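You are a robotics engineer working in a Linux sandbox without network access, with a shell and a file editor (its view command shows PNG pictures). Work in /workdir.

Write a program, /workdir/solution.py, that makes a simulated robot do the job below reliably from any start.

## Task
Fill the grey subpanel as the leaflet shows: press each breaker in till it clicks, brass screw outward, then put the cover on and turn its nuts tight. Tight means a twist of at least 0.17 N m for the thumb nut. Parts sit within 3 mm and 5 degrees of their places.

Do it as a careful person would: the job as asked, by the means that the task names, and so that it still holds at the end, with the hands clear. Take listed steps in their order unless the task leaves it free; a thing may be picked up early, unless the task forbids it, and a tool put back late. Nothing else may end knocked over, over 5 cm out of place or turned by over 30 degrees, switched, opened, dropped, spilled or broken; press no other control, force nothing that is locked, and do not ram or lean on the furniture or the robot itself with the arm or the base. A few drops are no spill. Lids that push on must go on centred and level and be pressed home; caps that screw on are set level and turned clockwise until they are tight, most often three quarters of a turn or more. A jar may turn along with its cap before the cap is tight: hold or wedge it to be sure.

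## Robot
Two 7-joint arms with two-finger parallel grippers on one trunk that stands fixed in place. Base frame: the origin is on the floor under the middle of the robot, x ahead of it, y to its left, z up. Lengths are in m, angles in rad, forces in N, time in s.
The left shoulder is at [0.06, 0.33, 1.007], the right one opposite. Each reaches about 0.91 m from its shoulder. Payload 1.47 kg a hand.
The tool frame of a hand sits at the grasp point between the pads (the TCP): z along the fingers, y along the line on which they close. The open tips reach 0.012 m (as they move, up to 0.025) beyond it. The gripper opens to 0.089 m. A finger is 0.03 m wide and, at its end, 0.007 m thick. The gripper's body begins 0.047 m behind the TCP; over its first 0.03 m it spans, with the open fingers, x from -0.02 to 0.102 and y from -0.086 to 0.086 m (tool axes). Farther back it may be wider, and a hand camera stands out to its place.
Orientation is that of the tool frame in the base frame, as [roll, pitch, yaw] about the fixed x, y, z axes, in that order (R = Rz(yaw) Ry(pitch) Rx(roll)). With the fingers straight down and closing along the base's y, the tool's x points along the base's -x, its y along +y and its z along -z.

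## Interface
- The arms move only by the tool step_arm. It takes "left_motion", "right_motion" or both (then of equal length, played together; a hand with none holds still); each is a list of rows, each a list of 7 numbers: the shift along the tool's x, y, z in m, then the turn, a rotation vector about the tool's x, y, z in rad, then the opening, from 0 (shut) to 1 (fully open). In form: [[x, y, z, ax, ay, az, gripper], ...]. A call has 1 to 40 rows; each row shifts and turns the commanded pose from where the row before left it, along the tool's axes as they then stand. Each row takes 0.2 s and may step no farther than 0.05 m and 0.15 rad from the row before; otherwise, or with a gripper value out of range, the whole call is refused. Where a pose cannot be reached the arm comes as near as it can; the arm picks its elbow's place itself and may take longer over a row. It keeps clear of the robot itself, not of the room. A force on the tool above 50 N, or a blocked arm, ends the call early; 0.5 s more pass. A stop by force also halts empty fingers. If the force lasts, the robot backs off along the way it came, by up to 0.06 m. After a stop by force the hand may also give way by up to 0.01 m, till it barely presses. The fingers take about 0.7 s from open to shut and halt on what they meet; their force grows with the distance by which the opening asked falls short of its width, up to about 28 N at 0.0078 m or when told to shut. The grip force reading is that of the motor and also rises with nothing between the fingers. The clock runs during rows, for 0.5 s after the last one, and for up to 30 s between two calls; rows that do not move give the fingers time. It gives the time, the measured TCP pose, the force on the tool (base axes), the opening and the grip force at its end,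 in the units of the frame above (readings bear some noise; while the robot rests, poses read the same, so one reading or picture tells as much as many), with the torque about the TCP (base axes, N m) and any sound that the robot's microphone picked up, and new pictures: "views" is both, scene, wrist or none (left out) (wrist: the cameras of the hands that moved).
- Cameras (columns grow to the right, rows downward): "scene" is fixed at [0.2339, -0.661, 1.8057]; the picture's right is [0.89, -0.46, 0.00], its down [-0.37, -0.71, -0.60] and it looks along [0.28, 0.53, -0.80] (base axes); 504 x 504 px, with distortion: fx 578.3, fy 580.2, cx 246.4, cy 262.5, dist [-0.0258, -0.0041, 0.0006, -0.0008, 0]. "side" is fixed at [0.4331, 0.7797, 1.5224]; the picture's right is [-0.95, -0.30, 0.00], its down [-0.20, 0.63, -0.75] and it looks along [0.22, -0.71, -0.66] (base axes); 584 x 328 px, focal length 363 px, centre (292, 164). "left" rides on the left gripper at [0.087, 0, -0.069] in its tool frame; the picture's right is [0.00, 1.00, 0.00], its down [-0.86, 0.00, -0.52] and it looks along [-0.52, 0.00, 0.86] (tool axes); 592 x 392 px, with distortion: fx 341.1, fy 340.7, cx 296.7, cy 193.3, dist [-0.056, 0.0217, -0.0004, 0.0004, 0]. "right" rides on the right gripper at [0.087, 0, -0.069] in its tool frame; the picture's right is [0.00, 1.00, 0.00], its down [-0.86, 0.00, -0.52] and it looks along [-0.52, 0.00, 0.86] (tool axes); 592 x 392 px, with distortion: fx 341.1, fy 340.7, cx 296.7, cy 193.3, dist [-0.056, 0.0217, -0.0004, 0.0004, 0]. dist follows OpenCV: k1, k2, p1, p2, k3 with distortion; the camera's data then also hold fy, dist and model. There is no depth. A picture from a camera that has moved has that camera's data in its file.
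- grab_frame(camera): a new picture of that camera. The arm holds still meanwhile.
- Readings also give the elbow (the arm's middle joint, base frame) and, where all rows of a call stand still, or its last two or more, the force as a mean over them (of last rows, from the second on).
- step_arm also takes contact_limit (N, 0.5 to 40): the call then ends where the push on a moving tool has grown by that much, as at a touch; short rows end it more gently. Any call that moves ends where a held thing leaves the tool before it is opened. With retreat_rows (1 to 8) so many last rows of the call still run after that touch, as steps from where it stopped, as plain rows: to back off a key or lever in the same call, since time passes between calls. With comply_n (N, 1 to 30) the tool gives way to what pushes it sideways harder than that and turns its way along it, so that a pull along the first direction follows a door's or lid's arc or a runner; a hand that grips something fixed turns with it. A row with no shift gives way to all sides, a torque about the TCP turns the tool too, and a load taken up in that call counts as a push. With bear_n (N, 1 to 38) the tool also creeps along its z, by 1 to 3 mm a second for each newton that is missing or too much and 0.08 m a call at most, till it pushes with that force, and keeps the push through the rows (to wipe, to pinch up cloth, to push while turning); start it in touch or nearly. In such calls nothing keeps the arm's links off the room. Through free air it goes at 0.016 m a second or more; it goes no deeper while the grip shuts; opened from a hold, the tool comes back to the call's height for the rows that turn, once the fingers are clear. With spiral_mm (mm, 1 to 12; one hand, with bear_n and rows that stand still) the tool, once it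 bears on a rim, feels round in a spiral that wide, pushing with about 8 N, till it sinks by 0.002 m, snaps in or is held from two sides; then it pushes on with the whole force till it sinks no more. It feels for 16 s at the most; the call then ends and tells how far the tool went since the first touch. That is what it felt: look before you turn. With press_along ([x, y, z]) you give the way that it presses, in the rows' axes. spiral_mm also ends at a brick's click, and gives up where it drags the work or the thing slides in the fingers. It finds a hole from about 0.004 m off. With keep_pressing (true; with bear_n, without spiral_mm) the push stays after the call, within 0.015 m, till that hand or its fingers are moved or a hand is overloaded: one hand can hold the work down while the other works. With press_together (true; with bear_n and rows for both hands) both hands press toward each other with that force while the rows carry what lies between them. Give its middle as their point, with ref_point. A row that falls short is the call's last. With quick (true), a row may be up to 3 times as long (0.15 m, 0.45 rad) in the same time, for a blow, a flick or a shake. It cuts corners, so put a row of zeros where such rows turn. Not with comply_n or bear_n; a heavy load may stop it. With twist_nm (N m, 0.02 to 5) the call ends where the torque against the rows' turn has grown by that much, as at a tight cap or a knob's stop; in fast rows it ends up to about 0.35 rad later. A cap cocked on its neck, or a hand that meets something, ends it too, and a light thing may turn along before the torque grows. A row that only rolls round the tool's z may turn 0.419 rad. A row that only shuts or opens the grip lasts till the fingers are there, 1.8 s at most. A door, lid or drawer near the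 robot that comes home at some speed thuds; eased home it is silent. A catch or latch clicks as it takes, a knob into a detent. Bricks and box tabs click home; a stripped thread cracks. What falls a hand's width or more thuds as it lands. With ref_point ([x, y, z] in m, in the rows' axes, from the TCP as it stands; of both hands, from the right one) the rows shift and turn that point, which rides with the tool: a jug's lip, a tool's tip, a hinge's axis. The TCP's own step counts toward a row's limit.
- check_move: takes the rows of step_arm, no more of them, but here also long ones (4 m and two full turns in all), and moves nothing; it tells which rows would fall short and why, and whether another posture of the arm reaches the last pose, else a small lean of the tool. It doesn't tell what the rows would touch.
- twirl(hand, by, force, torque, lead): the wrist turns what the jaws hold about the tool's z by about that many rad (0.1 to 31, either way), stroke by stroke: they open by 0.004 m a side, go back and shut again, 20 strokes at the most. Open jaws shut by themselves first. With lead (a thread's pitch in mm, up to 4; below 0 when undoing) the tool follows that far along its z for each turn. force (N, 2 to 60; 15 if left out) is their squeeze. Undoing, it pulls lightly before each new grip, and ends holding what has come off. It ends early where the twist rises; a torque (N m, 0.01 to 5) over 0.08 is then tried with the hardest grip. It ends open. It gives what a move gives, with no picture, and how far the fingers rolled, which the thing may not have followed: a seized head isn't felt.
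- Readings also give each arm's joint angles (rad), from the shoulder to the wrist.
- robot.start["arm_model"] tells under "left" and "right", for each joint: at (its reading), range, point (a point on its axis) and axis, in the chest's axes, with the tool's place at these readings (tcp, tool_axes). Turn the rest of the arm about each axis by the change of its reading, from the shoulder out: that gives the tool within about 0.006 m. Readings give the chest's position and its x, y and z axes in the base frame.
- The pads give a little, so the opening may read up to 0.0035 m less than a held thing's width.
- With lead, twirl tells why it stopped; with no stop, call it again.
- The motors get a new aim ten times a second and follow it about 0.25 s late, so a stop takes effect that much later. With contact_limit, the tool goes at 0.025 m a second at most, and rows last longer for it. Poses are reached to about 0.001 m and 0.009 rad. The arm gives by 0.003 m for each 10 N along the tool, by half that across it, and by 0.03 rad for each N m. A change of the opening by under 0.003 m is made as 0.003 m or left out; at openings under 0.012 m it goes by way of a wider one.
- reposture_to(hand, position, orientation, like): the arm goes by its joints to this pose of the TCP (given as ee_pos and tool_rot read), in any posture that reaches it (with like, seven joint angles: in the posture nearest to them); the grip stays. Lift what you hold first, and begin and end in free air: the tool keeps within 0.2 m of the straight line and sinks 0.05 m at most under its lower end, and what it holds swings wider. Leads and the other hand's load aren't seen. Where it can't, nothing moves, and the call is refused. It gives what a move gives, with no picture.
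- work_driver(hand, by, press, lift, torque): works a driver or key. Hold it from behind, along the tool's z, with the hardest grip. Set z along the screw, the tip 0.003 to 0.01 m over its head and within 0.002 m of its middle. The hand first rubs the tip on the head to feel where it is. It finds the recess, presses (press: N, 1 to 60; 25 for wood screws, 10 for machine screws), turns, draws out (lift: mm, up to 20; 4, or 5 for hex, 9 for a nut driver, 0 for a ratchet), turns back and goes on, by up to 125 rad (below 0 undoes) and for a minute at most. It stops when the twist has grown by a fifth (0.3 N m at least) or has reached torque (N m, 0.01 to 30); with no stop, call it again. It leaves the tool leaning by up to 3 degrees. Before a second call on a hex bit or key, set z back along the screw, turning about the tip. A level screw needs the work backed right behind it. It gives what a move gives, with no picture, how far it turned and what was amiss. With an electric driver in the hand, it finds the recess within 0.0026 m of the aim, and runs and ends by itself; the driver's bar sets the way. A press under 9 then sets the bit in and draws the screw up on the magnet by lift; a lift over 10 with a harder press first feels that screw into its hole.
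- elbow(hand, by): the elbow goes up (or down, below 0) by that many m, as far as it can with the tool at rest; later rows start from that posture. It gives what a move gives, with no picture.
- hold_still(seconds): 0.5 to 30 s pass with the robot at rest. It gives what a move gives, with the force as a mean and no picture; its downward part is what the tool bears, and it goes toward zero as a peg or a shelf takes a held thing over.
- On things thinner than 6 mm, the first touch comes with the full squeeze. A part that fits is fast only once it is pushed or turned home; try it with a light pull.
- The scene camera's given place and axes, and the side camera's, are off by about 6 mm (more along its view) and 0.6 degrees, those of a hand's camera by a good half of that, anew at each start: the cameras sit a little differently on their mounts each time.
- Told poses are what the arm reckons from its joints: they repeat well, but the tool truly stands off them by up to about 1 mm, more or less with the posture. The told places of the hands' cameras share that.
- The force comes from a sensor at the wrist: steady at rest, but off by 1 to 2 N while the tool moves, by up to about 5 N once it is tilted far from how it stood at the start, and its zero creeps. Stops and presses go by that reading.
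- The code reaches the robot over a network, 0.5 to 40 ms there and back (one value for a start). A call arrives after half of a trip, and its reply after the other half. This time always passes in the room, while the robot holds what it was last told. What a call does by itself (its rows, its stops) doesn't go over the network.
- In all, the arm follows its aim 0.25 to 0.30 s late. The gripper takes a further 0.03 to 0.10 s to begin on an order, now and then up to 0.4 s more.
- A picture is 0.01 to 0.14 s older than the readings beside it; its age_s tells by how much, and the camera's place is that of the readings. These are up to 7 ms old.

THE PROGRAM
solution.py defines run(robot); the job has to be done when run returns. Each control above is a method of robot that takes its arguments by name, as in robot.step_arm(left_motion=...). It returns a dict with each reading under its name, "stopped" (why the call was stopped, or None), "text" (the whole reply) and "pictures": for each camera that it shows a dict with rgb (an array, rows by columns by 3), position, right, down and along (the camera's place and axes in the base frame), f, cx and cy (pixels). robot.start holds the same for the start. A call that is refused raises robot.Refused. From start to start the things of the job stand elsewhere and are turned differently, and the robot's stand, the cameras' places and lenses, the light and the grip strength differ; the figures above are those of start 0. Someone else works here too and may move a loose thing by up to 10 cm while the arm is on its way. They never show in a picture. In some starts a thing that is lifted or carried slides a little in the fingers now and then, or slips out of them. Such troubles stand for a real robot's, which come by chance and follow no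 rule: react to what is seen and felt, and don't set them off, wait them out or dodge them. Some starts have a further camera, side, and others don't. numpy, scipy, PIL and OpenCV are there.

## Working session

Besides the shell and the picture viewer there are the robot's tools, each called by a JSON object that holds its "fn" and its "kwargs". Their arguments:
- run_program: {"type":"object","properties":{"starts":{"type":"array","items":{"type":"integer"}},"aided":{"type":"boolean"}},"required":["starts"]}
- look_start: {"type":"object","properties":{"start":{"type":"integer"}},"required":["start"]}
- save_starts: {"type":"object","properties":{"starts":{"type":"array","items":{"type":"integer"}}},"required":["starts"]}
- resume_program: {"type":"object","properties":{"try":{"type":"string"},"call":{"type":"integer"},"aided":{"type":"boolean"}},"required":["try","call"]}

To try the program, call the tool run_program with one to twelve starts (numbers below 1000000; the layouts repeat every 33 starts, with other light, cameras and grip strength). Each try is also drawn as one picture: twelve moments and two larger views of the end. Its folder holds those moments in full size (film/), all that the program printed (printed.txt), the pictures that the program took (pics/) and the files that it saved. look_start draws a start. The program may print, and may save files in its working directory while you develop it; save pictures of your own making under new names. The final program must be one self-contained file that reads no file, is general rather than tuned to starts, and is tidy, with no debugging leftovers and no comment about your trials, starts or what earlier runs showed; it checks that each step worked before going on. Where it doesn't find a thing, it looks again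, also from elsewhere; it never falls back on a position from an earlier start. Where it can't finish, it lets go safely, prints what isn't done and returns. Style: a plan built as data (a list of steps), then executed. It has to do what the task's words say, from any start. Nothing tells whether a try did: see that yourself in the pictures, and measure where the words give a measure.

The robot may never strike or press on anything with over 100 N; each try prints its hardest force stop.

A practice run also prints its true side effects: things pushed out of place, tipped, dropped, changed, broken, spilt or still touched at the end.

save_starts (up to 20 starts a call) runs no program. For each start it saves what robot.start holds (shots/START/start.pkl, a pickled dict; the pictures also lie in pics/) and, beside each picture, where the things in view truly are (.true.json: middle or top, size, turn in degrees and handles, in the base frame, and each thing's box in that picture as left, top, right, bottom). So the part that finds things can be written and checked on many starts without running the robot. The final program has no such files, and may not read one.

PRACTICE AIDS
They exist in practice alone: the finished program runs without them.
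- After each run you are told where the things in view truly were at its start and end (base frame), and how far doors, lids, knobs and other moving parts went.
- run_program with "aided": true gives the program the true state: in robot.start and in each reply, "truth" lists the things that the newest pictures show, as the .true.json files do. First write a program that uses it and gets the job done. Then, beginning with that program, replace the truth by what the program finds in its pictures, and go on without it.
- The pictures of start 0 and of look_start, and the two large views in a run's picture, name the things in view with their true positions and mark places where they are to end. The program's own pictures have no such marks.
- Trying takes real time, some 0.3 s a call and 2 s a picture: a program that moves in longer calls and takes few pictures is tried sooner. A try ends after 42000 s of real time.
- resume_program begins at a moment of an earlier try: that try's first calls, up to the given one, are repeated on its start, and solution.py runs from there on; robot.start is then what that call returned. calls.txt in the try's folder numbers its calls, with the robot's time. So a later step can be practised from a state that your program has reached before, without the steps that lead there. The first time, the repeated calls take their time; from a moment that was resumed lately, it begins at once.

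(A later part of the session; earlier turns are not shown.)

```bash
cd /workdir; cat src/a_geometry* src/b_vision*
```

```text
"""Fill the subpanel as its leaflet shows, put the cover on and turn the thumb nuts tight.

Every thing is a few convex solids. The hand cameras are calibrated on the panel, things are found and
followed by fitting their edges to the pictures, and grasps are chosen by reach and clearance. The job is
the list PLAN; each step is carried out, checked and, if need be, put right before the next one begins.
"""
import copy
import itertools
from collections import Counter
from dataclasses import dataclass
from functools import cache, cached_property

import cv2
import numpy as np
from numpy.linalg import inv, norm
from scipy.spatial import ConvexHull
from scipy.spatial.transform import Rotation

MM = 0.001
X, Y, Z = np.eye(3)


# ---------------------------------------------------------------- poses (4 x 4, metres and degrees)

def shift(*xyz):
    pose = np.eye(4)
    pose[:3, 3] = np.ravel(xyz)
    return pose


def spin(axis, degrees=1.0):
    pose = np.eye(4)
    pose[:3, :3] = Rotation.from_rotvec(np.radians(degrees) * np.asarray(axis)).as_matrix()
    return pose


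def up(pose, height):
    return shift(0, 0, height) @ pose


def place(pose, points):
    """Points of a frame as seen from outside; a stack of poses gives a stack of them."""
    if pose.ndim > 2:
        return points @ pose[:, :3, :3].transpose(0, 2, 1) + pose[:, None, :3, 3]
    return np.asarray(points) @ pose[:3, :3].T + pose[:3, 3]


def nudge(pose, step, pivot):
    """Shift a pose by step[:3] and turn it about the pivot by step[3:] (radians)."""
    return shift(pivot + step[:3]) @ spin(np.degrees(step[3:])) @ shift(-pivot) @ pose


def offset(pose, goal, point=(0, 0, 0)):
    """The shift of a point and the turn (radians) that take a pose to the goal."""
    turn = Rotation.from_matrix(goal[:3, :3] @ pose[:3, :3].T).as_rotvec()
    return np.r_[place(goal, point) - place(pose, point), turn]


def close(pose, goal, distance, degrees, point=(0, 0, 0)):
    miss = offset(pose, goal, point)
    return norm(miss[:3]) < distance and norm(miss[3:]) < np.radians(degrees)


def upward(tools):
    """The steepest direction between the pads of a tool pose, scaled to rise by one."""
    way = Z - tools[..., 2:3, 1] * tools[..., :3, 1]
    return way / way[..., 2:]


def drawn_back(tool, height):
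    return shift(upward(tool) * height) @ tool


def tilt(poses):
    """The angle between the z axis and straight up."""
    return np.degrees(np.arccos(np.clip(poses[..., 2, 2], -1, 1)))


def grid(*axes):
    return np.array(list(itertools.product(*map(np.atleast_1d, axes))), float)


# ---------------------------------------------------------------- shapes (given in millimetres)

# Colour of a surface: mean and spread of log(red / green), log(blue / green) and log(brightness).
TINTS = {
    "red": ((0.82, -0.13, 4.5), (0.27, 0.16, 1.5)),
    "blue": ((-0.30, 0.36, 4.5), (0.17, 0.17, 1.5)),
    "green": ((-0.43, -0.39, 4.4), (0.16, 0.16, 1.5)),
    "white": ((0.04, -0.09, 5.35), (0.10, 0.13, 0.65)),
    "black": ((0.05, -0.07, 3.9), (0.09, 0.13, 0.6)),
    "grey": ((0.02, -0.05, 5.1), (0.09, 0.13, 0.6)),
    "brass": ((0.20, -0.75, 4.5), (0.17, 0.30, 1.3)),
    "copper": ((0.55, -0.50, 4.8), (0.17, 0.25, 1.0)),
    "orange": ((0.70, -0.65, 4.8), (0.25, 0.30, 1.2)),
}
GAZES = Rotation.random(300, random_state=1).apply(Z)


def box(xs, ys, zs, bevel=0):
    """A box whose top edges may be bevelled."""
    if not bevel:
        return grid(xs, ys, zs)
    inset = np.array([bevel, -bevel])
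    return np.vstack([grid(xs, ys, (zs[0], zs[1] - bevel)), grid(xs + inset, ys + inset, zs[1])])


def ring(x, y, radius, zs, sides=12):
    angles = np.arange(sides) * 2 * np.pi / sides
    return np.array([(x + radius * np.cos(a), y + radius * np.sin(a), z) for a in angles for z in np.atleast_1d(zs)])


def both(half):
    return np.array([-half, half])


class Shape:
    """Convex solids and flat marks on them, with sample points on their edges and probes of their colours."""

    def __init__(self, solids, marks=(), probes=(), step=3, round_=False):
        self.round = round_
        hulls = [ConvexHull(solid * MM) for solid in solids]
        faces = [np.unique(hull.equations.round(6), axis=0) for hull in hulls]
        self.planes = np.array([np.resize(f, (max(map(len, faces)), 4)) for f in faces])
        self.solids = [solid * MM for solid in solids]
        self.corners = np.vstack(self.solids)
        self.centre = (self.corners.min(0) + self.corners.max(0)) / 2
        self.radius = norm(self.corners - self.centre, axis=1).max()

        lines = []
        for hull in hulls:
            for i, k in itertools.product(range(len(hull.simplices)), range(3)):
                j = hull.neighbors[i, k]
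                normals = hull.equations[[i, j], :3]
                if j > i and normals[0] @ normals[1] < 0.995:
                    lines.append((*hull.points[np.delete(hull.simplices[i], k)], normals))
        for mark in marks:
            outline = mark[ConvexHull(mark[:, :2]).vertices] * MM
            lines += [(a, b, np.array([Z, -Z])) for a, b in zip(outline, np.roll(outline, 1, 0))]
        samples = []
        for a, b, normals in lines:
            length = norm(b - a)
            if length > 4 * MM or abs(b - a)[2] < 1e-6:
                count = max(1, round(length / (step * MM)))
                samples += [(a + (b - a) * (k + 0.5) / count, (b - a) / length, normals) for k in range(count)]
        points, tangents, normals = map(np.array, zip(*samples))
        seam = (normals[..., 2].max(1) > 0.99) & (self.depth(points + 0.3 * MM * (normals.sum(1) - 2 * Z)) > 0)
        real = (self.depth(points) < 0.1 * MM) & ~(seam & (np.abs(normals[..., 2]).min(1) < 0.01))
        self.points, self.tangents, self.normals = points[real], tangents[real], normals[real]
        self.sharp = np.einsum("ij,ij->i", self.normals[:, 0], self.normals[:, 1]) < 0.8
        self.probes = np.vstack([np.zeros((0, 3))] + [p for _, p in probes]) * MM
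        self.tints = np.array([list(TINTS).index(name) for name, p in probes for _ in p], int)

    def depth(self, points):
        """How deep each point lies in the shape; below zero outside."""
        return -(np.tensordot(points, self.planes[..., :3], (-1, -1)) + self.planes[..., 3]).max(-1).min(-1)

    def hides(self, points, eye):
        start = np.tensordot(points, self.planes[..., :3], (-1, -1)) + self.planes[..., 3] + 0.1 * MM
        slope = self.planes[..., :3] @ eye + self.planes[..., 3] + 0.1 * MM - start
        cut = -start / np.where(np.abs(slope) < 1e-12, 1e-12, slope)
        enter = np.where(slope < 0, cut, 0).max(-1).clip(min=0)
        leave = np.where(slope >= 0, cut, 1).min(-1).clip(max=1)
        return (enter < leave).any(-1)

    def shows(self, eye, which=slice(None)):
        """Which edge samples make an edge for an eye in the shape's own frame."""
        points = self.points[which]
        facing = np.einsum("ijk,ik->ij", self.normals[which], eye - points) > 0
        return np.where(self.sharp[which], facing.any(1), facing[:, 0] != facing[:, 1]) & ~self.hides(points, eye)

    @cached_property
    def sketch(self):
        """A few edge samples and the probes, and which of them show along each of the GAZES."""
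        eyes = self.centre + 0.25 * GAZES
        some = np.random.default_rng(0).permutation(len(self.points))[:int(120 + 1000 * self.radius)]
        shown = np.array([np.r_[self.shows(eye, some), ~self.hides(self.probes, eye)] for eye in eyes])
        points = np.vstack([self.points[some], self.probes]) - self.centre
        return points.astype(np.float32), self.tangents[some].astype(np.float32), shown


PITCH = 25.4
NOSE_TOP = 64.2
RIM = 62.5
PANEL_HALF = np.array([0.110, 0.135])
STUD_TOP = 76.7
STUDS = grid(both(95), both(120), 0)
COVER_THICK = 3
BATTENS = 0.014
LABEL = grid((-97, -75), both(55.1), COVER_THICK)
NUT_TOP = 15


def breaker_shape(tint, poles):
    """Origin under the middle, x toward the brass screw."""
    half = poles * PITCH / 2 - 0.25
    middles = (np.arange(poles) - (poles - 1) / 2) * PITCH
    across = both(half - 6)
    solids = [np.vstack([box((-22, 38), y + both(10.6), (2.4, 15)), grid((-19.6, 35.6), y + both(8.2), 0)])
              for y in middles]
    solids += [box(both(38), both(half), (15, 50.8)),
               box(both(20), both(half - 0.25), (50.8, NOSE_TOP), 1.5),
               box((4.5, 11.5), both(half - 6.05), (65.3, 70.8), 1.3)]
    probes = [(tint, grid((-33, -25), across, 51)), (tint, grid((-17, 1, 16), across, NOSE_TOP)),
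              (tint, grid((-30, -10, 10, 30), both(half), (22, 44))), (tint, grid(both(10), both(half), 57)),
              (tint, grid(both(38), across, (20, 46))), (tint, grid(-30, across, 15)),
              (tint, grid(-30 + both(2), middles, 51)),
              ("black", grid(8, across * (0.2 + 0.3 * poles), 70.8)), ("black", grid(8, both(half - 6.05), 67.5)),
              ("black", grid((-14, 8, 30), both(half - 1.85), 7)), ("black", grid((-14, 8, 30), across, 0)),
              ("brass", grid(30 + both(2), middles, 52))]
    return Shape(solids, [ring(30, y, 3.4, 52, 12) for y in middles], probes)


def panel_shape():
    """Origin under the middle, the cable gland on the +y wall."""
    slots = (np.arange(8) - 3.5) * PITCH
    solids = [box(both(110), both(135), (0, 3)), box(both(84), both(103.8), (0, 10)),
              box(both(15.1), both(102.9), (0, 22.6))]
    for side in (-1, 1):
        xs = side * np.array([15, 79])
        for y in (np.arange(9) - 4) * PITCH:
            solids.append(np.vstack([grid(xs, y + both(1.76), (0, 18.5)), grid(xs, y, 22.6)]))
        solids += [box(side * np.array([78, 84.1]), both(103.9), (0, 21)),
                   box(side * np.array([107, 110]), both(135), (0, RIM)),
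                   box(both(109.7), side * np.array([132, 135]), (0, RIM))]
    for x, y, _ in STUDS:
        solids += [box(np.sign(x) * np.array([83, 109]), np.sign(y) * np.array([108, 134]), (RIM - 3, RIM)),
                   ring(x, y, 3, (RIM, STUD_TOP))]
    solids.append(ring(0, 35, 16, (135, 156))[:, [0, 2, 1]])
    probes = [("copper", grid(both(8), slots, 22.6)), ("black", grid(0, slots[1:] - PITCH / 2, 22.6)),
              ("orange", grid((-5, 0, 5), (144, 147, 150, 153), 51)), ("grey", grid(both(87), both(112), RIM))]
    return Shape(solids, [grid(both(15.1), y + both(6.4), 22.6) for y in slots], probes, step=6)


def cover_shape():
    """Origin under the middle of the plate, the yellow label at -x."""
    plate = (0, COVER_THICK)
    solids = [box(both(18.3), both(135), plate), box(both(6), both(42), (15.4, 27), 1.5)]
    for side in (-1, 1):
        solids += [box(side * np.array([60.3, 110]), both(135), plate),
                   box(both(110), side * np.array([102.2, 135]), plate),
                   box(both(5), side * np.array([30, 40]), (COVER_THICK, 16))]
    marks = [ring(x, y, 4.1, COVER_THICK) for x, y, _ in STUDS] + [LABEL]
    probes = [("grey", grid((-103, -68, -13, 13, 68, 103), (-110, -70, 70, 110), COVER_THICK)),
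              ("grey", grid((70, 85, 100), (-40, 0, 40), COVER_THICK)), ("black", grid(0, (-30, -10, 10, 30), 27)),
              ("brass", grid((-94, -78), np.linspace(-50, 50, 6), COVER_THICK))]
    return Shape(solids, marks, probes, step=5)


def nut_shape():
    """Origin under the middle; a knurled wheel on a collar."""
    probes = [("brass", ring(0, 0, 8, (5, NUT_TOP), 6)), ("brass", ring(0, 0, 10.5, 10, 6)),
              ("brass", ring(0, 0, 5.2, 0, 3)), ("brass", ring(0, 0, 7, 2.5, 6))]
    solids = [ring(0, 0, 10.55, (5, NUT_TOP), 24), ring(0, 0, 7, (0, 5), 24)]
    return Shape(solids, [ring(0, 0, 3.8, 0), ring(0, 0, 3.3, NUT_TOP)], probes, round_=True)


def rest_shape():
    """The battens that the cover lies on; origin as the cover's."""
    zs = (-BATTENS / MM, 0)
    return Shape([box(both(8), both(73), zs)] + [box(both(100), y + both(8), zs) for y in both(81)], step=50)


def stand_shape():
    """The space that the leaflet's stand takes up behind the panel; origin as the panel's."""
    return Shape([np.vstack([grid(x, (-210, 250), (0, top)) for x, top in ((180, 40), (345, 350))])], step=50)


def pads_shape():
    """The finger tips, fully open, in the tool's frame."""
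    return Shape([box((-14.3, 15.7), side * np.array([44.4, 51.4]), (-18, 11)) for side in (-1, 1)], step=1.5)


POLES = {"main": 2, "double": 2, "red": 1, "blue": 1, "white": 1}
SHAPES = {kind: breaker_shape({"main": "black", "double": "green"}.get(kind, kind), poles)
          for kind, poles in POLES.items()}
SHAPES.update(panel=panel_shape(), cover=cover_shape(), nut=nut_shape(),
              rest=rest_shape(), stand=stand_shape(), pads=pads_shape())
UPRIGHT = np.eye(4)
TOPPLED = {kind: [spin(X, 90), spin(X, -90), spin(Y, 90), spin(Y, -90), spin(Y, 195)] for kind in POLES}
TOPPLED.update(nut=[spin(X, 55), spin(X, 90), spin(X, 180)], cover=[])


@dataclass(eq=False)
class Thing:
    kind: str
    pose: np.ndarray
    fitted: bool = False
    held: bool = False

    @property
    def shape(self):
        return SHAPES[self.kind]

    @property
    def centre(self):
        return place(self.pose, self.shape.centre)

    @property
    def points(self):
        return place(self.pose, self.shape.points)

    def depth(self, points):
        return self.shape.depth(place(inv(self.pose), points))


class Terrain:
    """The height of the bench and of what stands on it, on a millimetre grid, once all is moved by tipping."""
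    CORNER, CELLS = np.array([0.25, -0.75]), np.array([800, 1500])

    def __init__(self, level, things, tipping=UPRIGHT):
        self.level = level
        x, y = (corner + np.arange(count, dtype=np.float32) * MM for corner, count in zip(self.CORNER, self.CELLS))
        a, b, c, d = inv(tipping)[2]
        self.tops = {0: np.float32(np.add.outer(level - d - a * x, -b * y) / c)}
        for thing in things:
            pose = tipping @ thing.pose
            for solid, planes in zip(thing.shape.solids, thing.shape.planes):
                cells = np.array(self.cells(place(pose, solid)))
                patch = tuple(slice(low, high + 1) for low, high in zip(cells.min(1), cells.max(1)))
                x, y = np.mgrid[patch][..., None] * MM + self.CORNER[:, None, None, None]
                a, b, c, d = (planes @ inv(pose)).T
                c = np.where(np.abs(c) < 1e-9, 1e-9, c)
                z = -(a * x + b * y + d) / c
                top, bottom = z[..., c > 0].min(-1), z[..., c < 0].max(-1)
                self.tops[0][patch] = np.maximum(self.tops[0][patch], np.where(top >= bottom, top, 0))

    def cells(self, points):
        return tuple(((points[..., k] - self.CORNER[k]) / MM + 0.5).astype(int).clip(0, self.CELLS[k] - 1)
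                     for k in range(2))

    def height(self, points, berth):
        """The greatest height within so many millimetres of each point."""
        if berth not in self.tops:
            disc = cv2.getStructuringElement(cv2.MORPH_ELLIPSE, (2 * berth + 1,) * 2)
< truncated lines 336-414 >
... np.asarray(picture["rgb"], np.float32)
        self.size = np.array(rgb.shape[1::-1])
        maps = cv2.initUndistortRectifyMap(lens, np.array(picture.get("dist", np.zeros(5)), float), None, lens,
                                           tuple(self.size), cv2.CV_32FC1)
        rgb = cv2.remap(rgb, *maps, cv2.INTER_CUBIC, borderMode=cv2.BORDER_REPLICATE)
        self.rgb = cv2.GaussianBlur(rgb.clip(0, 255), (0, 0), 0.6)
        self.fingers = [place(tool, grid(*ranges)) for ranges in finger_boxes(width)]

    @property
    def pose(self):
        return self.told @ self.mount

    @property
    def eye(self):
        return self.pose[:3, 3]

    def project(self, points):
        local = place(inv(self.pose), points)
        return local[..., :2] / local[..., 2:].clip(min=0.01) * self.focal + self.middle

    def pixels(self, uv):
        u, v = np.moveaxis((uv + 0.5).clip(0, self.size - 1).astype(int), -1, 0)
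        return v, u

    @cached_property
    def clear(self):
        """The pixels that show neither the fingers nor the picture's border."""
        mask = np.zeros(self.rgb.shape[:2], np.uint8)
        mask[1:-1, 1:-1] = 1
        for corners in self.fingers:
            cv2.fillConvexPoly(mask, cv2.convexHull(self.project(corners).astype(np.int32)), 0)
        return cv2.erode(mask, np.ones((7, 7))) > 0

    @cached_property
    def tints(self):
        """For each tint, how well each pixel agrees with it (0 to 1); polished brass may also glare."""
        red, green, blue = np.moveaxis(np.log(self.rgb + 8), -1, 0)
        colour = np.dstack([red - green, blue - green, np.log(self.rgb.mean(-1) + 8)])
        agree = {name: np.exp(-(((colour - np.float32(mean)) / np.float32(spread)) ** 2).sum(-1) ** 2 / 8)
                 for name, (mean, spread) in TINTS.items()}
        agree["brass"] = np.maximum(agree["brass"], 0.8 * (self.rgb[..., :2].min(-1) > 235))
        return np.array(list(agree.values()), np.float16)

    @cached_property
    def gaps(self):
        """For each direction, how many pixels away the nearest edge of that direction is."""
        level = cv2.GaussianBlur(100 * np.log(self.rgb + 30), (0, 0), 0.8)
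        dx, dy = (cv2.Sobel(level, cv2.CV_32F, *order) for order in ((1, 0), (0, 1)))
        edges = cv2.Canny(dx.astype(np.int16), dy.astype(np.int16), 12, 24, L2gradient=True) > 0
        along = np.arctan2(2 * (dx * dy).sum(-1), (dx ** 2 - dy ** 2).sum(-1)) / 2 + np.pi / 2
        apart = (along * BINS / np.pi - np.arange(BINS)[:, None, None] + BINS / 2) % BINS - BINS / 2
        return np.array([cv2.distanceTransform(np.uint8(~edges | (np.abs(a) > 0.8)), cv2.DIST_L2, 3).clip(max=99)
                         for a in apart], np.float16)

    def sees(self, points, others=()):
        seen = self.clear[self.pixels(self.project(points))]
        rays = points - self.eye
        for other in others:
            middle = other.centre - self.eye
            along = (rays @ middle / (rays ** 2).sum(1)).clip(0, 1)
            near = seen & (norm(rays * along[:, None] - middle, axis=1) < other.shape.radius)
            if near.any():
                back = inv(other.pose)
                seen[near] = ~other.shape.hides(place(back, points[near]), place(back, self.eye))
        return seen

    def match(self, thing, others, reach):
        """Look across each visible edge sample of a thing for the picture's edge.

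        Gives the samples (in the thing's frame), their normals in the picture, the found edges' places
        along those normals, and a weight that is zero where nothing was found.
        """
        shape = thing.shape
        which = np.flatnonzero(shape.shows(place(inv(thing.pose), self.eye)))
        which = which[self.sees(place(thing.pose, shape.points[which]), [o for o in others if o is not thing])]
        points = shape.points[which]
        if not len(which):
            return points, np.zeros((0, 2)), np.zeros(0), np.zeros(0)
        uv = self.project(place(thing.pose, points))
        along = self.project(place(thing.pose, points + 1e-4 * shape.tangents[which])) - uv
        along /= norm(along, axis=1, keepdims=True) + 1e-12
        normal = along[:, ::-1] * [1, -1]
        steps = np.arange(-reach - 1, reach + 1.01, 0.5)
        profile = 0
        for aside in (-1.5, 0, 1.5):
            at = np.float32((uv + aside * along)[:, None] + normal[:, None] * steps[:, None])
            profile += cv2.remap(self.rgb, at[..., 0], at[..., 1], cv2.INTER_CUBIC, borderMode=cv2.BORDER_REPLICATE)
        slope = norm(profile[:, 2:] - profile[:, :-2], axis=2) / 3
        before, here, after, steps = slope[:, :-2], slope[:, 1:-1], slope[:, 2:], steps[2:-2]
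        contrast = here / (profile[:, 2:-2].mean(2) / 3 + 60) * ((here >= after) & (here > before))
        best = np.arange(len(uv)), (np.sqrt(contrast) * np.exp(-(steps / reach) ** 2)).argmax(1)
        bend = np.minimum(before[best] - 2 * here[best] + after[best], -1e-6)
        found = steps[best[1]] + (0.25 * (before[best] - after[best]) / bend).clip(-0.25, 0.25)
        weight = np.where(contrast[best] > 0.025, (contrast[best] / 0.12).clip(max=1), 0)
        return points, normal, (normal * uv).sum(1) + found, weight

    def misfit(self, pose, match):
        """The matched points, their misses in pixels, and how those grow as the points shift."""
        points, normal, found, _ = match
        points = place(pose, points)
        local = place(inv(self.pose), points)
        across = normal * self.focal / local[:, 2:]
        slope = np.c_[across, -(across * local[:, :2]).sum(1) / local[:, 2]] @ self.pose[:3, :3].T
        return points, (self.project(points) * normal).sum(1) - found, slope


def refine(thing, views, others=(), give=FLAT, axes=np.eye(3), reaches=(5, 3, 2, 1.5), riders=(), mounts=()):
    """Fit a thing's pose to the pictures' edges, along with what rides on it and the given camera mounts."""
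    stiffness = np.diag(np.r_[give, np.tile([0.005] * 3 + [0.006] * 3, len(mounts))] ** -2.0)
    frame = np.kron(np.eye(2), axes)
    stiffness[:6, :6] = frame @ stiffness[:6, :6] @ frame.T
    first, group = thing.pose, [thing, *riders]
    for reach in reaches:
        matches = [(part, view, view.match(part, others, reach)) for part in group for view in views]
        for _ in range(3):
            moved = [offset(first, thing.pose, thing.shape.centre)] + [offset(np.eye(4), m) for m in mounts]
            normal, pull, pivot = stiffness.copy(), stiffness @ np.concatenate(moved), thing.centre
            for part, view, match in matches:
                points, miss, slope = view.misfit(part.pose, match)
                rows = np.c_[slope, np.cross(points - pivot, slope)]
                for mount in mounts:
                    own = np.c_[slope @ view.pose[:3, :3], np.cross(points - view.eye, slope) @ view.pose[:3, :3]]
                    rows = np.c_[rows, -own * (mount is view.mount)]
                weight = match[3] / (1 + (miss / max(0.4, reach / 3)) ** 2)
                normal += rows.T @ (weight[:, None] * rows)
                pull += rows.T @ (weight * miss)
            steps = -np.linalg.solve(normal, pull).reshape(-1, 6)
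            for part in group:
                part.pose = nudge(part.pose, steps[0], pivot)
            for mount, step in zip(mounts, steps[1:]):
                mount[:] = mount @ nudge(np.eye(4), step, np.zeros(3))
    return thing


def off_centre(view):
    """How far to the side of the told TCP a picture shows the middle between the open pads."""
    whole = copy.copy(view)
    whole.clear = np.ones_like(view.clear)
    pads = refine(Thing("pads", view.tool), [whole], (), SIDEWAYS, view.tool[:3, :3], (8, 6, 4, 3, 2))
    return (inv(view.tool) @ pads.pose)[1, 3]


def evidence(thing, views, others=()):
    """The shares of a thing's visible edges and colours that the pictures confirm, and the share in view."""
    edges, colours = [], []
    probes = place(thing.pose, thing.shape.probes)
    for view in views:
        match = view.match(thing, others, 2.5)
        edges.append((match[3] > 0) & (np.abs(view.misfit(thing.pose, match)[1]) < 1.2))
        seen = view.sees(probes, [thing, *others])
        colours.append(view.tints[(thing.shape.tints[seen], *view.pixels(view.project(probes[seen])))])
    edges, colours = np.concatenate(edges), np.concatenate(colours).astype(float)
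    return edges.sum() / max(len(edges), 1), colours.sum() / max(len(colours), 1), len(edges) / len(thing.shape.points)


def fit_score(thing, views, others):
    """How much of the pictures a thing's pose explains; for choosing among poses of one thing."""
    total = 0
    probes = place(thing.pose, thing.shape.probes)
    for view in views:
        match = view.match(thing, others, 2.5)
        total += ((match[3] > 0) / (1 + view.misfit(thing.pose, match)[1] ** 2) - 0.45).sum()
        seen = view.sees(probes, [thing, *others])
        total += 4 * (view.tints[(thing.shape.tints[seen], *view.pixels(view.project(probes[seen])))] - 0.5).sum()
    return total


def rate(shape, turns, centres, views, slack):
    """Score many poses of a shape at once by the edges and colours that they would explain."""
    if len(turns) > 2000:
        parts = np.array_split(np.arange(len(turns)), len(turns) // 2000 + 1)
        return np.concatenate([rate(shape, turns[k], centres[k], views, slack) for k in parts])
    points, tangents, shown = shape.sketch
    count = len(tangents)
    total = np.zeros(len(turns))
    for view in views:
        near = np.flatnonzero((np.abs(view.project(centres) - view.middle) < 0.6 * view.size).all(1))
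        axes = np.float32(turns[near].transpose(0, 2, 1) @ view.pose[:3, :3])
        origin = np.float32(place(inv(view.pose), centres[near]))
        local = points @ axes + origin[:, None]
        depth = local[..., 2:].clip(min=0.02)
        ray = local[..., :2] / depth
        v, u = view.pixels(ray * np.float32(view.focal) + np.float32(view.middle))
        seen = shown[(np.einsum("hij,hj->hi", axes, -origin) @ GAZES.T).argmax(1)] & view.clear[v, u]
        along = tangents @ axes
        along = along[..., :2] - ray[:, :count] * along[..., 2:]
        bins = np.rint(np.arctan2(along[..., 1], along[..., 0]) * (BINS / np.pi)).astype(int) % BINS
        gap = view.gaps[bins, v[:, :count], u[:, :count]] * depth[:, :count, 0] / np.float32(view.focal[0] * slack)
        total[near] += (seen[:, :count] * (1 / (1 + gap ** 2) - 0.45)).sum(1)
        total[near] += 2 * (seen[:, count:] * (view.tints[shape.tints, v[:, count:], u[:, count:]] - 0.5)).sum(1)
    return total


def search(kind, turns, centres, views, give=FLAT, axes=np.eye(3), keep=30):
    """The most promising poses of a kind near the given ones, best first."""
    shape, chance = SHAPES[kind], np.random.default_rng(0)
    scale = max(1, shape.radius / 0.1)
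    order = np.argsort(-rate(shape, turns, centres, views, 4 * MM * scale))[:3000]
    chosen = []
    while len(order) and len(chosen) < keep:
        chosen.append(order[0])
        alike = np.einsum("hij,ij,j->h", turns[order], turns[order[0]], 3 * Z if shape.round else np.ones(3)) > 2.8
        order = order[~alike | (norm(centres[order] - centres[order[0]], axis=1) > 0.012 * scale)]
    if not chosen:
        return []
    turns, centres = turns[chosen], centres[chosen]
    for size in np.geomspace(4 * MM * scale, 0.7 * MM, 9):
        spread = np.repeat([size, size / shape.radius], 3) * (give >= 0.01)
        steps = chance.normal(size=(len(turns), 50, 6)) * spread * (np.arange(50) > 0)[:, None]
        steps = steps @ np.kron(np.eye(2), axes.T)
        turned = Rotation.from_rotvec(steps[..., 3:].reshape(-1, 3)).as_matrix() @ turns.repeat(50, 0)
        shifted = (centres[:, None] + steps[..., :3]).reshape(-1, 3)
        scores = rate(shape, turned, shifted, views, size + 0.7 * MM).reshape(-1, 50)
        best = scores.argmax(1) + 50 * np.arange(len(turns))
        turns, centres, scores = turned[best], shifted[best], scores.max(1)
    found = []
    for k in np.argsort(-scores)[:(scores > 0).sum()]:
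        pose = shift(centres[k])
        pose[:3, :3] = turns[k]
        found.append(Thing(kind, pose @ shift(-shape.centre)))
    return found


def best_of(guesses, views, others, give, axes=np.eye(3)):
    """Refine the guesses and give the best. Edges leave its tilt in doubt, so nearby tilts are tried too."""
    def choose(things):
        return max((refine(Thing(t.kind, t.pose), views, others, give, axes) for t in things),
                   key=lambda thing: fit_score(thing, views, others))

    best = choose(guesses)
    top = best.points[best.points[:, 2] > best.centre[2]].mean(0)
    steps = [np.r_[0, 0, 0, axes[:, k] * angle] for k in range(2) if give[3 + k] >= 0.01 for angle in both(0.055)]
    return choose([best, *(Thing(best.kind, nudge(best.pose, step, top)) for step in steps)]) if steps else best


def fit_near(thing, views, others, give, axes=np.eye(3)):
    found = search(thing.kind, *around(thing, give, axes), views, give, axes, keep=6)
    return best_of([thing, *(guess for guess in found if not crowded(guess, others))], views, others, give, axes)


def colour_votes(kind, centres, views):
    """For each centre, by how much the pictures show the kind's main colour all round it."""
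    shape, votes = SHAPES[kind], np.zeros(len(centres))
    tint = np.bincount(shape.tints).argmax()
    for view in views if len(centres) else ():
        at = view.pixels(view.project(centres))
        size = 1 + int(0.3 * shape.radius * view.focal[0] / np.median(norm(centres - view.eye, axis=1)))
        near = cv2.dilate(cv2.blur(np.float32(view.tints[tint]), (size, size)), np.ones((7, 7)))
        votes += view.clear[at] * (near[at] - 0.3)
    return votes


def lying(kind, attitudes, spots, views):
    """Turns and centres of a kind that rests on these points, in these attitudes and any heading."""
    shape, turns, centres = SHAPES[kind], [NOWHERE[0]], [NOWHERE[1]]
    for attitude in attitudes:
        there = spots - Z * place(attitude, shape.corners - shape.centre)[:, 2].min()
        there = there[colour_votes(kind, there, views) > 0] if shape.radius < 0.1 else there
        step = 360 if shape.round and abs(attitude[2, 2]) > 0.9 else 15 if shape.radius < 0.1 else 10
        for angle in range(0, 360, step):
            turns.append(np.broadcast_to((spin(Z, angle) @ attitude)[:3, :3], (len(there), 3, 3)))
            centres.append(there)
    return np.concatenate(turns), np.concatenate(centres)


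def around(thing, give, axes=np.eye(3), count=1500):
    """Turns and centres scattered about a thing's pose, beginning with that pose."""
    spread = give * (give >= 0.01) * np.linspace(0, 1, count)[:, None]
    steps = np.random.default_rng(0).normal(size=(count, 6)) * spread
    steps = steps @ np.kron(np.eye(2), axes.T)
    return Rotation.from_rotvec(steps[:, 3:]).as_matrix() @ thing.pose[:3, :3], thing.centre + steps[:, :3]
```

```bash
cd /workdir; sed -n 330,400p src/a_geometry.py; sed -n 1,32p src/b_vision.py; cat src/c_scene.py
```

```text
                     for k in range(2))

    def height(self, points, berth):
        """The greatest height within so many millimetres of each point."""
        if berth not in self.tops:
            disc = cv2.getStructuringElement(cv2.MORPH_ELLIPSE, (2 * berth + 1,) * 2)
            self.tops[berth] = cv2.dilate(self.tops[0], disc)
        return self.tops[berth][self.cells(points)]

    def bare(self, points, berth):
        return self.height(points, berth) < self.level + MM

    def room(self, tools, openings):
        """How far the hand could come straight down from each of these poses."""
        room = np.zeros(len(tools))
        millimetres = np.rint(np.broadcast_to(openings, len(tools)) / MM).astype(int)
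        for opening in np.unique(millimetres):
            which = millimetres == opening
            tips, rest = (place(tools[which], points) for points in hand_points(opening))
            room[which] = np.minimum((tips[..., 2] - self.height(tips, 1)).min(1),
                                     (rest[..., 2] - self.height(rest, 7)).min(1) - 3 * MM)
        return room


# ---------------------------------------------------------------- the gripper

FULLY_OPEN = 0.0888
CAMERA = np.array([0.087, 0, -0.069])
GAZE_LEAN = 31
GAZE = place(spin(Y, -GAZE_LEAN), Z)
DOWN = spin(X, 180)
PAD_HALF = 0.015


def tip(width):
    """How far the finger tips reach beyond the TCP at an opening."""
    return 0.025 - 0.013 * (max(width - 0.014, 0) / 0.075) ** 2.3


def finger_boxes(width):
    """Pad, backing, knuckle and link of both fingers, as ranges along the tool's axes."""
    parts = [(15, (0, 7), (0, 42)), (9, (0, 13), (9, 50)), (12, (3, 22), (37, 70)), (12, (8, 45), (52, 72))]
    return [(both(half) * MM, side * (width / 2 + np.array(out) * MM), tip(width) - np.array(back) * MM)
            for side in (-1, 1) for half, out, back in parts]


@cache
def hand_points(millimetres):
    """Points on the finger tips, and on the rest of the hand with its camera and wrist, at an opening."""
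    def skin(boxes, step):
        clouds = [grid(*(np.linspace(a, b, int(abs(b - a) / step) + 2) for a, b in ranges)) for ranges in boxes]
        return np.vstack([c[((c == c.min(0)) | (c == c.max(0))).any(1)] for c in clouds])

    boxes = finger_boxes(millimetres * MM)
    body = skin([((-0.02, 0.102), both(0.086), (-0.047, -0.077))], 0.014)
    wrist = ring(0, 0, 55, np.arange(-260, -76, 26), 18) * MM
    stroke = tip((millimetres - 9) * MM) - tip(millimetres * MM)
    return skin(boxes[0:2] + boxes[4:6], 0.004) + stroke * Z, np.vstack([skin(boxes[2:4] + boxes[6:8], 0.01), body, wrist])
# ---------------------------------------------------------------- vision

BINS = 8
NOWHERE = np.zeros((0, 3, 3)), np.zeros((0, 3))

# How far a pose may be expected to shift (m) and turn (rad) in a fit, axis by axis.
FLAT = np.array([0.01, 0.01, 0.0006, 0.002, 0.002, 0.2])
LEVEL = np.array([0.01, 0.01, 0.01, 0.002, 0.002, 0.2])
FREE = np.array([0.01, 0.01, 0.01, 0.2, 0.2, 0.2])
FIXED = np.array([0.001, 0.001, 0.0005, 0.002, 0.002, 0.004])
HELD = np.array([0.002, 0.0005, 0.0003, 0.006, 0.008, 0.004])
SLIDING = np.array([0.01, 0.0006, 0.01, 0.008, 0.2, 0.004])
SIDEWAYS = np.array([0.002, 0.005, 0.002, 0.0001, 0.0001, 0.0001])


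class View:
    """An undistorted picture of a hand camera. The mount, shared by its pictures, corrects the told pose."""

    def __init__(self, picture, mount, tool, width, camera=None):
        self.mount, self.tool, self.camera = mount, tool, camera
        self.told = shift(picture["position"])
        axes = np.array([picture[name] for name in ("right", "down", "along")]).T
        self.told[:3, :3] = Rotation.from_matrix(axes).as_matrix()
        self.focal = np.array([picture["f"], picture.get("fy", picture["f"])])
        self.middle = np.array([picture["cx"], picture["cy"]])
        lens = np.array([[self.focal[0], 0, self.middle[0]], [0, self.focal[1], self.middle[1]], [0, 0, 1]])
        rgb = np.asarray(picture["rgb"], np.float32)
        self.size = np.array(rgb.shape[1::-1])
        maps = cv2.initUndistortRectifyMap(lens, np.array(picture.get("dist", np.zeros(5)), float), None, lens,
                                           tuple(self.size), cv2.CV_32FC1)
        rgb = cv2.remap(rgb, *maps, cv2.INTER_CUBIC, borderMode=cv2.BORDER_REPLICATE)
        self.rgb = cv2.GaussianBlur(rgb.clip(0, 255), (0, 0), 0.6)
# ---------------------------------------------------------------- what is where

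BENCH_HEIGHT = 0.74
BENCH = grid(np.arange(0.48, 0.97, 0.006), np.arange(-0.53, 0.53, 0.006))

# The share of a thing's edges that the pictures must confirm.
SURE, FOUND, FOLLOWED = 0.7, 0.6, 0.5


class Setback(Exception):
    """Something went wrong in a way that a new look and a new attempt may put right."""


class Scene:
    """The panel and the parts, as far as the pictures have shown them."""

    def __init__(self, stock):
        self.stock, self.things, self.lost = stock, [], {}
        self.level = BENCH_HEIGHT
        self.panel, self.rest, self.datums = None, None, {}
        self.chance = np.random.default_rng(0)

    def others(self, thing):
        return [other for other in self.things if other is not thing]

    def loose(self, kind=None):
        return [thing for thing in self.things if not (thing.fitted or thing.held) and kind in (None, thing.kind)]

    def missing(self):
        return self.stock - Counter(thing.kind for thing in self.things)

    def forget(self, thing):
        if thing in self.things:
            self.things.remove(thing)
            self.lost[thing.kind] = thing

    def on_panel(self, thing):
        return (np.abs(place(inv(self.panel.pose), thing.centre)[:2]) < PANEL_HALF).all()

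    def furnish(self):
        """Add what only stands in the way."""
        self.rest = Thing("rest", self.loose("cover")[0].pose, fitted=True)
        self.things += [self.rest, Thing("stand", shift(self.panel.pose[:3, 3]), fitted=True)]

    def terrain(self, without=None, tipping=UPRIGHT):
        return Terrain(self.level, self.others(without), tipping)

    # The panel

    def find_panel(self, views):
        """Search the bench for the panel, then make sure that it is not whole slots off."""
        spots = np.c_[BENCH, np.full(len(BENCH), self.level)][::5]
        rough = search("panel", *lying("panel", [UPRIGHT], spots, views), views, LEVEL, keep=15)
        if not rough:
            raise Setback("the panel is not to be seen")
        poses = np.array([rough[0].pose @ shift(0, slots * PITCH * MM, 0) @ spin(Z, turn)
                          for slots, turn in grid(np.arange(-5, 6), (0, 180))])
        found = search("panel", poses[:, :3, :3], place(poses, SHAPES["panel"].centre[None])[:, 0], views, LEVEL)
        self.panel = best_of(found[:4] + rough[:1], views, (), LEVEL)
        self.panel.fitted = True
        self.things, self.datums = [self.panel], {}

    def calibrate(self, views):
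        """Fit one camera's mount and the panel together. The panel then gives the bench's height."""
        refine(self.panel, views, give=LEVEL, reaches=(14, 12, 10, 8, 7, 6, 5, 4, 3, 2, 1.5), mounts=[views[0].mount])
        if not self.datums:
            twin = Thing("panel", self.panel.pose @ spin(Z, 180))
            self.panel.pose = best_of([self.panel, twin], views, (), LEVEL).pose
        if evidence(self.panel, views)[0] < 0.74:
            raise Setback("the pictures of the panel do not agree")
        self.datums[views[0].camera] = self.panel.pose
        self.level = np.mean([datum[2, 3] for datum in self.datums.values()])

    def sight_panel(self, view):
        """Take the panel and what is fitted to it as this view shows them, which cancels the arm's own error."""
        back = self.datums[view.camera] @ inv(self.panel.pose)
        riders = [thing for thing in self.things if thing.fitted and thing.kind in self.stock]
        for thing in (self.panel, *riders):
            thing.pose = back @ thing.pose
        refine(self.panel, [view], self.things, FIXED, reaches=(5, 3.5, 2.5, 1.5), riders=riders)

    def sight_cover(self, view):
        """See where the cover lies within its play on the studs."""
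        cover = next(thing for thing in self.things if thing.kind == "cover")
        seat, cover.fitted = inv(self.panel.pose) @ cover.pose, False
        self.sight_panel(view)
        cover.pose, cover.fitted = self.panel.pose @ seat, True
        refine(cover, [view], self.things, FLAT * [1, 1, 0.1, 0.1, 0.1, 1], reaches=(3, 2, 1.5))

    # Known things

    def follow(self, thing, views, give=FLAT):
        """Fit a thing anew near where it was. Tells whether it is still there."""
        others = self.others(thing)
        best = fit_near(thing, views, others, give)
        there = trust(best, views, others) > FOLLOWED and not crowded(best, others)
        if there:
            thing.pose = best.pose
        return there

    def follow_held(self, thing, view):
        """A held thing sits as it did, give or take a little, unless the picture clearly says that it slid."""
        others, axes = self.others(thing), (view.tool @ spin(Y, -GAZE_LEAN))[:3, :3]
        refine(thing, [view], others, HELD, axes)
        if thing.shape.round:
            return
        slid = fit_near(thing, [view], others, SLIDING, axes)
        gain = fit_score(slid, [view], others) - fit_score(thing, [view], others)
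        if gain > 8 and trust(slid, [view], others) > FOLLOWED and not crowded(slid, others):
            thing.pose = slid.pose

    def review(self, views):
        """Bring the loose things in view up to date, and forget those that are gone."""
        for thing in self.loose():
            edges, _, seen = evidence(thing, views, self.others(thing))
            if seen > 0.2 and edges < SURE and not self.follow(thing, views) and edges < FOLLOWED:
                self.forget(thing)

    # Missing things

    def discover(self, views, spots, thorough):
        """Look for the missing things over these spots: upright, and if thorough then in any pose."""
        ways = [self.standing, self.toppled, self.where_lost, self.tumbled] if thorough else [self.standing]
        for kind in self.missing():
            wanted = 0
            while self.missing()[kind] not in (0, wanted):
                wanted = self.missing()[kind]
                guesses = [guess for way in ways for guess in self.guesses(kind, views, *way(kind, spots, views))]
                for _, guess, least in sorted(guesses, key=lambda guess: -guess[0]):
                    if self.missing()[kind] and self.credible(guess, views, least):
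                        self.things.append(guess)

    def guesses(self, kind, views, turns, centres, give):
        """The best poses near these, either way round, each with its score and the trust that it needs.

        One that lies flat is likelier than one that leans. The label's lettering mimics edges, so it is searched apart.
        """
        free = ~inside(centres, [thing for thing in self.things if thing.shape.radius < 0.1], 3 * MM)
        for zone in (free & ~self.over_label(centres), free & self.over_label(centres)):
            for guess in search(kind, turns[zone], centres[zone], views, give)[:4 * self.missing()[kind] + 2]:
                if crowded(guess, self.things):
                    continue
                turn = spin(X, 180) if guess.shape.round else spin(Z, 180)
                twin = Thing(kind, guess.pose @ shift(guess.shape.centre) @ turn @ shift(-guess.shape.centre))
                best = best_of([guess, twin], views, self.things, give)
                least = SURE if give is FREE or self.over_label(best.centre[None])[0] else FOUND
                yield fit_score(best, views, self.things) * (0.85 if give is FREE else 1), best, least

    def over_label(self, points):
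        within = np.zeros(len(points), bool)
        for cover in (thing for thing in self.things if thing.kind == "cover"):
            local = place(inv(cover.pose), points)[:, :2] / MM
            within |= ((local > LABEL.min(0)[:2] - 14) & (local < LABEL.max(0)[:2] + 14)).all(1)
        return within

    def credible(self, thing, views, least):
        """Whether more pictures than one bear a thing out, and it neither floats nor lies within another."""
        if crowded(thing, self.things) or trust(thing, views, self.things) < least:
            return False
        trusts = [trust(thing, [view], self.things) for view in views]
        points = thing.points
        gap = (points[:, 2] - self.terrain().height(points, 4)).min() - (BATTENS + 0.006) * (thing.kind == "cover")
        sunk = inside(points, self.things, -3 * MM) | (points[:, 2] < self.level - 3 * MM)
        return np.sort(trusts)[-min(2, np.count_nonzero(trusts))] > FOLLOWED and gap < 0.004 and sunk.mean() < 0.03

    def ground(self, spots):
        """The spots, each at the height of the bench or of the big thing there."""
        return np.c_[spots, Terrain(self.level, [t for t in self.things if t.shape.radius > 0.1]).height(spots, 2)]

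    def standing(self, kind, spots, views):
        spots = self.ground(spots)
        if kind == "cover":
            return *lying(kind, [UPRIGHT], spots[::5] + BATTENS * Z, views), LEVEL
        if kind == "nut":
            studs = [place(self.panel.pose, (STUDS + (RIM + COVER_THICK + z) * Z) * MM) for z in (0, 3, 6)]
            spots = np.vstack([spots, *studs])
        return *lying(kind, [UPRIGHT], spots, views), FLAT

    def toppled(self, kind, spots, views):
        return *lying(kind, TOPPLED[kind], self.ground(spots), views), FLAT

    def where_lost(self, kind, spots, views):
        if kind not in self.lost:
            return *NOWHERE, FREE
        spread = np.repeat([0.01 + 0.25 * SHAPES[kind].radius, 0.35], 3)
        return *around(self.lost[kind], spread, count=30000), FREE

    def tumbled(self, kind, spots, views):
        if kind == "cover":
            return *NOWHERE, FREE
        shape = SHAPES[kind]
        heights = np.arange(0.008, 0.14, 0.006)
        centres = np.c_[np.repeat(spots, len(heights), 0), np.tile(heights + self.level, len(spots))]
        centres = centres[centres[:, 2] < self.terrain().height(centres, int(shape.radius / MM)) + shape.radius]
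        centres = centres[colour_votes(kind, centres, views) > 0]
        centres = centres[~inside(centres, self.things, 0.2 * shape.radius)]
        centres = centres[np.argsort(-colour_votes(kind, centres, views))[:1500]]
        if not len(centres):
            return *NOWHERE, FREE
        count = 20000 if shape.round else 250000
        turns = Rotation.random(count, random_state=self.chance).as_matrix()
        return turns, centres[(len(centres) * self.chance.random(count) ** 2).astype(int)], FREE


def trust(thing, views, others):
    edges, colours, seen = evidence(thing, views, others)
    return min(edges, colours + 0.25) if seen > 0.1 else 0


def inside(points, things, margin=2 * MM):
    within = np.zeros(len(points), bool)
    for thing in things:
        near = norm(points - thing.centre, axis=1) < thing.shape.radius
        within[near] |= thing.depth(points[near]) > -margin
    return within


def crowded(thing, others):
    return inside(thing.centre[None], [other for other in others if other.kind != "panel"])[0]
```

```bash
cd /workdir; cat src/d_arm.py
```

```text
# ---------------------------------------------------------------- the arms

HEADROOM = 0.1
EASY_POSTURE = np.array([19, -17, -29, 124, -9, 72, -5])


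class Arm:
    """One arm. The robot takes only relative rows, so aim keeps track of where they have led."""

    def __init__(self, robot, name, scene):
        self.robot, self.name, self.scene = robot, name, scene
        self.side = 1 if name == "left" else -1
        self.shoulder = np.array([0.06, 0.33 * self.side, 1.007])
        self.park = leaning(0, 0)
        self.park[:3, 3] = 0.45, 0.42 * self.side, 1.02
        self.partner, self.parked = None, False
        self.mount, self.middle = np.eye(4), np.eye(4)
        self.load = self.hold = self.load_width = None
        self.sounds = []
        self.read(robot.start)
        self.aim, self.opening = self.pose, self.width

    def read(self, reply):
        self.pose = shift(reply[self.name + "_ee_pos"])
        self.pose[:3, :3] = Rotation.from_euler("xyz", reply[self.name + "_tool_rot"]).as_matrix()
        self.pose = self.pose @ self.middle
        self.force = np.array(reply[self.name + "_wrist_force"])
        self.moment = np.array(reply[self.name + "_moment"])
        self.width = reply[self.name + "_grip_width"]
        self.joints = np.degrees(reply[self.name + "_joint angles"])
        self.stopped = reply.get("stopped")
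        if self.stopped:
            self.aim = self.pose
        if reply.get("heard"):
            self.sounds.append(str(reply["heard"]))
        if self.load:
            self.load.pose = self.pose @ inv(self.hold)
            if self.load_width and (abs(self.width - self.load_width) > 4 * MM or "left the tool" in str(self.stopped)):
                self.load_width = None
                raise Setback(f"the {self.load.kind} slipped from the fingers")

    def twist(self, point):
        """The torque against turning clockwise about the vertical through a point."""
        return (self.moment + np.cross(self.pose[:3, 3] - point, self.force))[2]

    def centre_on_pads(self, views):
        """From now on, reckon poses from the middle between the pads as the camera sees it."""
        trim = shift(0, np.median([off_centre(view) for view in views]), 0)
        self.middle, self.pose, self.aim = self.middle @ trim, self.pose @ trim, self.aim @ trim

    def take(self, thing, hold):
        self.load, self.hold, self.load_width = thing, hold, self.width
        thing.held = True

    def release(self):
        thing, self.load = self.load, None
        thing.held = False
        return thing

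    # Reach

    def slack(self, poses):
        """How much farther the arm could stretch at these tool poses."""
        along = poses[..., :3, 2]
        wrist = poses[..., :3, 3] - 0.247 * along - self.shoulder
        return 0.649 - np.hypot((wrist * along).sum(-1), norm(np.cross(wrist, along), axis=-1) - 0.076)

    def winding(self, poses, near=0):
        """The bearing of the wrist from the shoulder, and the tool's turn about the vertical beyond it."""
        wrist = poses[..., :3, 3] - 0.247 * poses[..., :3, 2] - self.shoulder
        bearing = np.degrees(np.arctan2(wrist[..., 1], wrist[..., 0]))
        turn = np.degrees(np.arctan2(poses[..., 1, 0] + poses[..., 0, 1], poses[..., 0, 0] - poses[..., 1, 1]))
        return bearing, near + (turn - bearing - near + 180) % 360 - 180

    def strain(self, poses):
        """How awkward these tool poses are for the arm; endless where it cannot come to them from above."""
        slack = np.minimum(self.slack(poses), self.slack(up(poses, 0.08)) + 0.004)
        winding, lean = np.abs(self.winding(poses)[1]), 180 - tilt(poses)
        poor_view = ((poses[..., 2, 0] - 0.4) / 0.3) ** 2
        across = ((0.02 - self.side * (poses[..., 1, 3] - 0.247 * poses[..., 1, 2])).clip(0) / 0.08) ** 2
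        cost = ((0.035 - slack).clip(0) / 0.02) ** 3 + (lean / 46) ** 6 + (winding / 150) ** 4 + poor_view + across
        return np.where((slack > 0.004) & (slack < 0.36) & (winding < 160) & (lean < 58), cost, np.inf)

    def within_reach(self, pose, margin):
        outward = (pose[:3, 3] - 0.247 * pose[:3, 2] - self.shoulder) * [1, 1, 0]
        return shift(min(0, self.slack(pose) - margin) * outward / norm(outward)) @ pose

    def aloft(self, pose):
        """The pose, raised if need be until the hand and its load pass over everything on the bench."""
        points = list(hand_points(round(self.width / MM)))
        if self.load:
            points.append(place(inv(self.hold), self.load.shape.corners))
        return up(pose, max(0, self.scene.level + HEADROOM - place(pose, np.vstack(points))[:, 2].min()))

    def path(self, start, goal, step, turn):
        """Poses from start to goal that turn the way the wrist allows and keep an upright load upright."""
        wound = abs(self.winding(start)[1]) > 162
        sweep = sum(self.winding(goal)) - sum(self.winding(start, self.joints[6] * self.side * wound))
        rest = np.degrees(offset(start, spin(Z, -sweep) @ goal)[3:])
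        way = goal[:3, 3] - start[:3, 3]
        count = int(max(1, np.ceil(norm(way) / step), np.ceil((abs(sweep) + norm(rest)) / turn)))
        for part in np.arange(1, count) / count:
            pose = spin(Z, part * sweep) @ spin(rest, part) @ start
            pose[:3, 3] = start[:3, 3] + part * way
            yield self.within_reach(pose, min(0.01, self.slack(start), self.slack(goal)))
        yield goal

    def route(self, start, goal, step=0.03, turn=7.5):
        """Poses that lead straight up from start, and over everything to a pose above the goal."""
        first, last = self.aloft(start), self.aloft(goal)
        return [*self.line(start, first, step), *map(self.aloft, self.path(first, last, step, turn))]

    @staticmethod
    def line(start, goal, step, turn=4):
        way = offset(start, goal)
        count = int(np.ceil(max(norm(way[:3]) / step, np.degrees(norm(way[3:])) / turn) - 1e-6))
        return [nudge(start, way * (k + 1) / count, start[:3, 3]) for k in range(count)]

    def rows(self, poses):
        told = [pose @ inv(self.middle) for pose in (self.aim, *poses)]
        steps = [offset(np.eye(4), inv(a) @ b) for a, b in itertools.pairwise(told)]
        return [[*map(float, step), float(min(1, self.opening / FULLY_OPEN))] for step in steps]

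    def can_visit(self, *goals):
        """Whether the robot itself finds that the arm can come down on these poses in turn."""
        self.get_ready()
        poses = [self.aim]
        for goal in goals:
            poses += [*self.route(poses[-1], goal, step=0.2, turn=30), goal]
        try:
            reply = self.robot.check_move(**{self.name + "_motion": self.rows(poses[1:])})
        except self.robot.Refused:
            return False
        return not reply.get(self.name + " hand would fall short")

    # Motion

    def follow(self, poses, still=0, **options):
        """Play one row for each pose. Gives the reason if the robot stopped early."""
        poses = [*poses, *[[self.aim, *poses][-1]] * still]
        self.stopped, self.parked = None, False
        while poses and not self.stopped:
            rows = self.rows(poses[:40])
            self.aim, poses = poses[:40][-1], poses[40:]
            self.read(self.robot.step_arm(**{self.name + "_motion": rows}, **options))
        return self.stopped

    def move(self, goal, step=0.02, **options):
        return self.follow(self.line(self.aim, goal, step), **options)

    def touch(self, goal, limit, step=0.005):
        """Go toward the goal until the push on the tool has grown by limit. Tells whether it has."""
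        return bool(self.move(goal, step, contact_limit=limit))

    def grip(self, opening):
        self.opening = opening
        self.follow([], still=1)

    def settle(self, goal, within, points=np.zeros((1, 3))):
        """Trim the arm's landing error until these points of the tool are where the goal has them."""
        for attempt in range(7):
            if norm((place(goal, points) - place(self.pose, points)) * [1, 1, 0.3], axis=1).max() < within:
                break
            self.aim = nudge(goal, -offset(self.pose, goal) * (0.55 if attempt else 0.9), goal[:3, 3])
            if self.move(goal, step=0.01):
                return
        self.aim = goal

    def rise(self):
        self.move(self.aloft(self.aim))

    def fly(self, goal):
        if self.follow(self.route(self.aim, goal), still=1):
            raise Setback(f"the {self.name} arm was stopped: {self.stopped}")
        return close(self.pose, self.aim, 0.008, 4)

    def travel(self, goal, opening=None, exactly=True):
        """Go through free air to the goal, or to the lowest safe height above it."""
        self.get_ready()
        if opening is not None and opening != self.opening:
            self.rise()
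            self.opening = opening
        if self.fly(goal):
            return
        goal, self.aim = self.aim, self.pose
        if exactly and not (self.reposture(up(goal, 0.06)) and self.fly(goal)):
            self.aim = self.pose
            raise Setback(f"the {self.name} arm fell short")

    def reposture(self, goal):
        """Go by the joints to a pose, in an easy posture. Tells whether the arm got there."""
        turn = Rotation.from_matrix(goal[:3, :3]).as_euler("xyz").tolist()
        like = np.r_[EASY_POSTURE[:6], self.winding(goal)[1] * self.side]
        try:
            self.read(self.robot.reposture_to(hand=self.name, position=goal[:3, 3].tolist(), orientation=turn,
                                              like=np.radians(like).tolist()))
        except self.robot.Refused:
            return False
        self.aim = self.pose
        return close(self.pose, goal, 0.02, 6)

    def wound_up(self):
        return (np.abs(self.joints - EASY_POSTURE)[[0, 2, 4]] > (100, 70, 120)).any()

    def stand_by(self):
        """Wait out of the other arm's way, and unwind there if need be."""
        if not self.parked:
            wound_up, arrived = self.wound_up(), self.fly(self.park)
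            self.aim = self.aim if arrived else self.pose
            if not self.load and (wound_up or not arrived):
                self.reposture(self.park)
        self.parked = True

    def get_ready(self):
        self.partner.stand_by()
        if self.wound_up() and not self.load:
            self.stand_by()

    # Sight

    def look(self):
        """Stand still for a row, so that the picture and the readings belong together."""
        reply = self.robot.step_arm(**{self.name + "_motion": self.rows([self.aim])}, views="wrist")
        self.read(reply)
        return View(reply["pictures"][self.name], self.mount, self.pose, self.width, self.name)

    def look_at(self, point, turn, lean, distance):
        """Look at a point, from a heading that is counted outward from the line from the shoulder."""
        bearing = np.degrees(np.arctan2(*(point - self.shoulder)[1::-1]))
        pose = leaning(bearing + turn * self.side, lean)
        pose = shift(point - place(pose, CAMERA + distance * GAZE)) @ pose
        self.travel(self.within_reach(pose, 0.02), FULLY_OPEN, exactly=False)
        return self.look()


def leaning(turn, lean):
    """The tool pointing down, its camera side toward the heading turn and the wrist leaning back from that."""
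    return spin(Z, turn) @ spin(Y, -lean) @ DOWN


def pinch(point, turn, lean, width):
    """The tool pose that has the low corner of the pads at a point."""
    pose = leaning(turn, lean)
    return shift(np.array(point) - place(pose, [-PAD_HALF, 0, tip(width)])) @ pose
```

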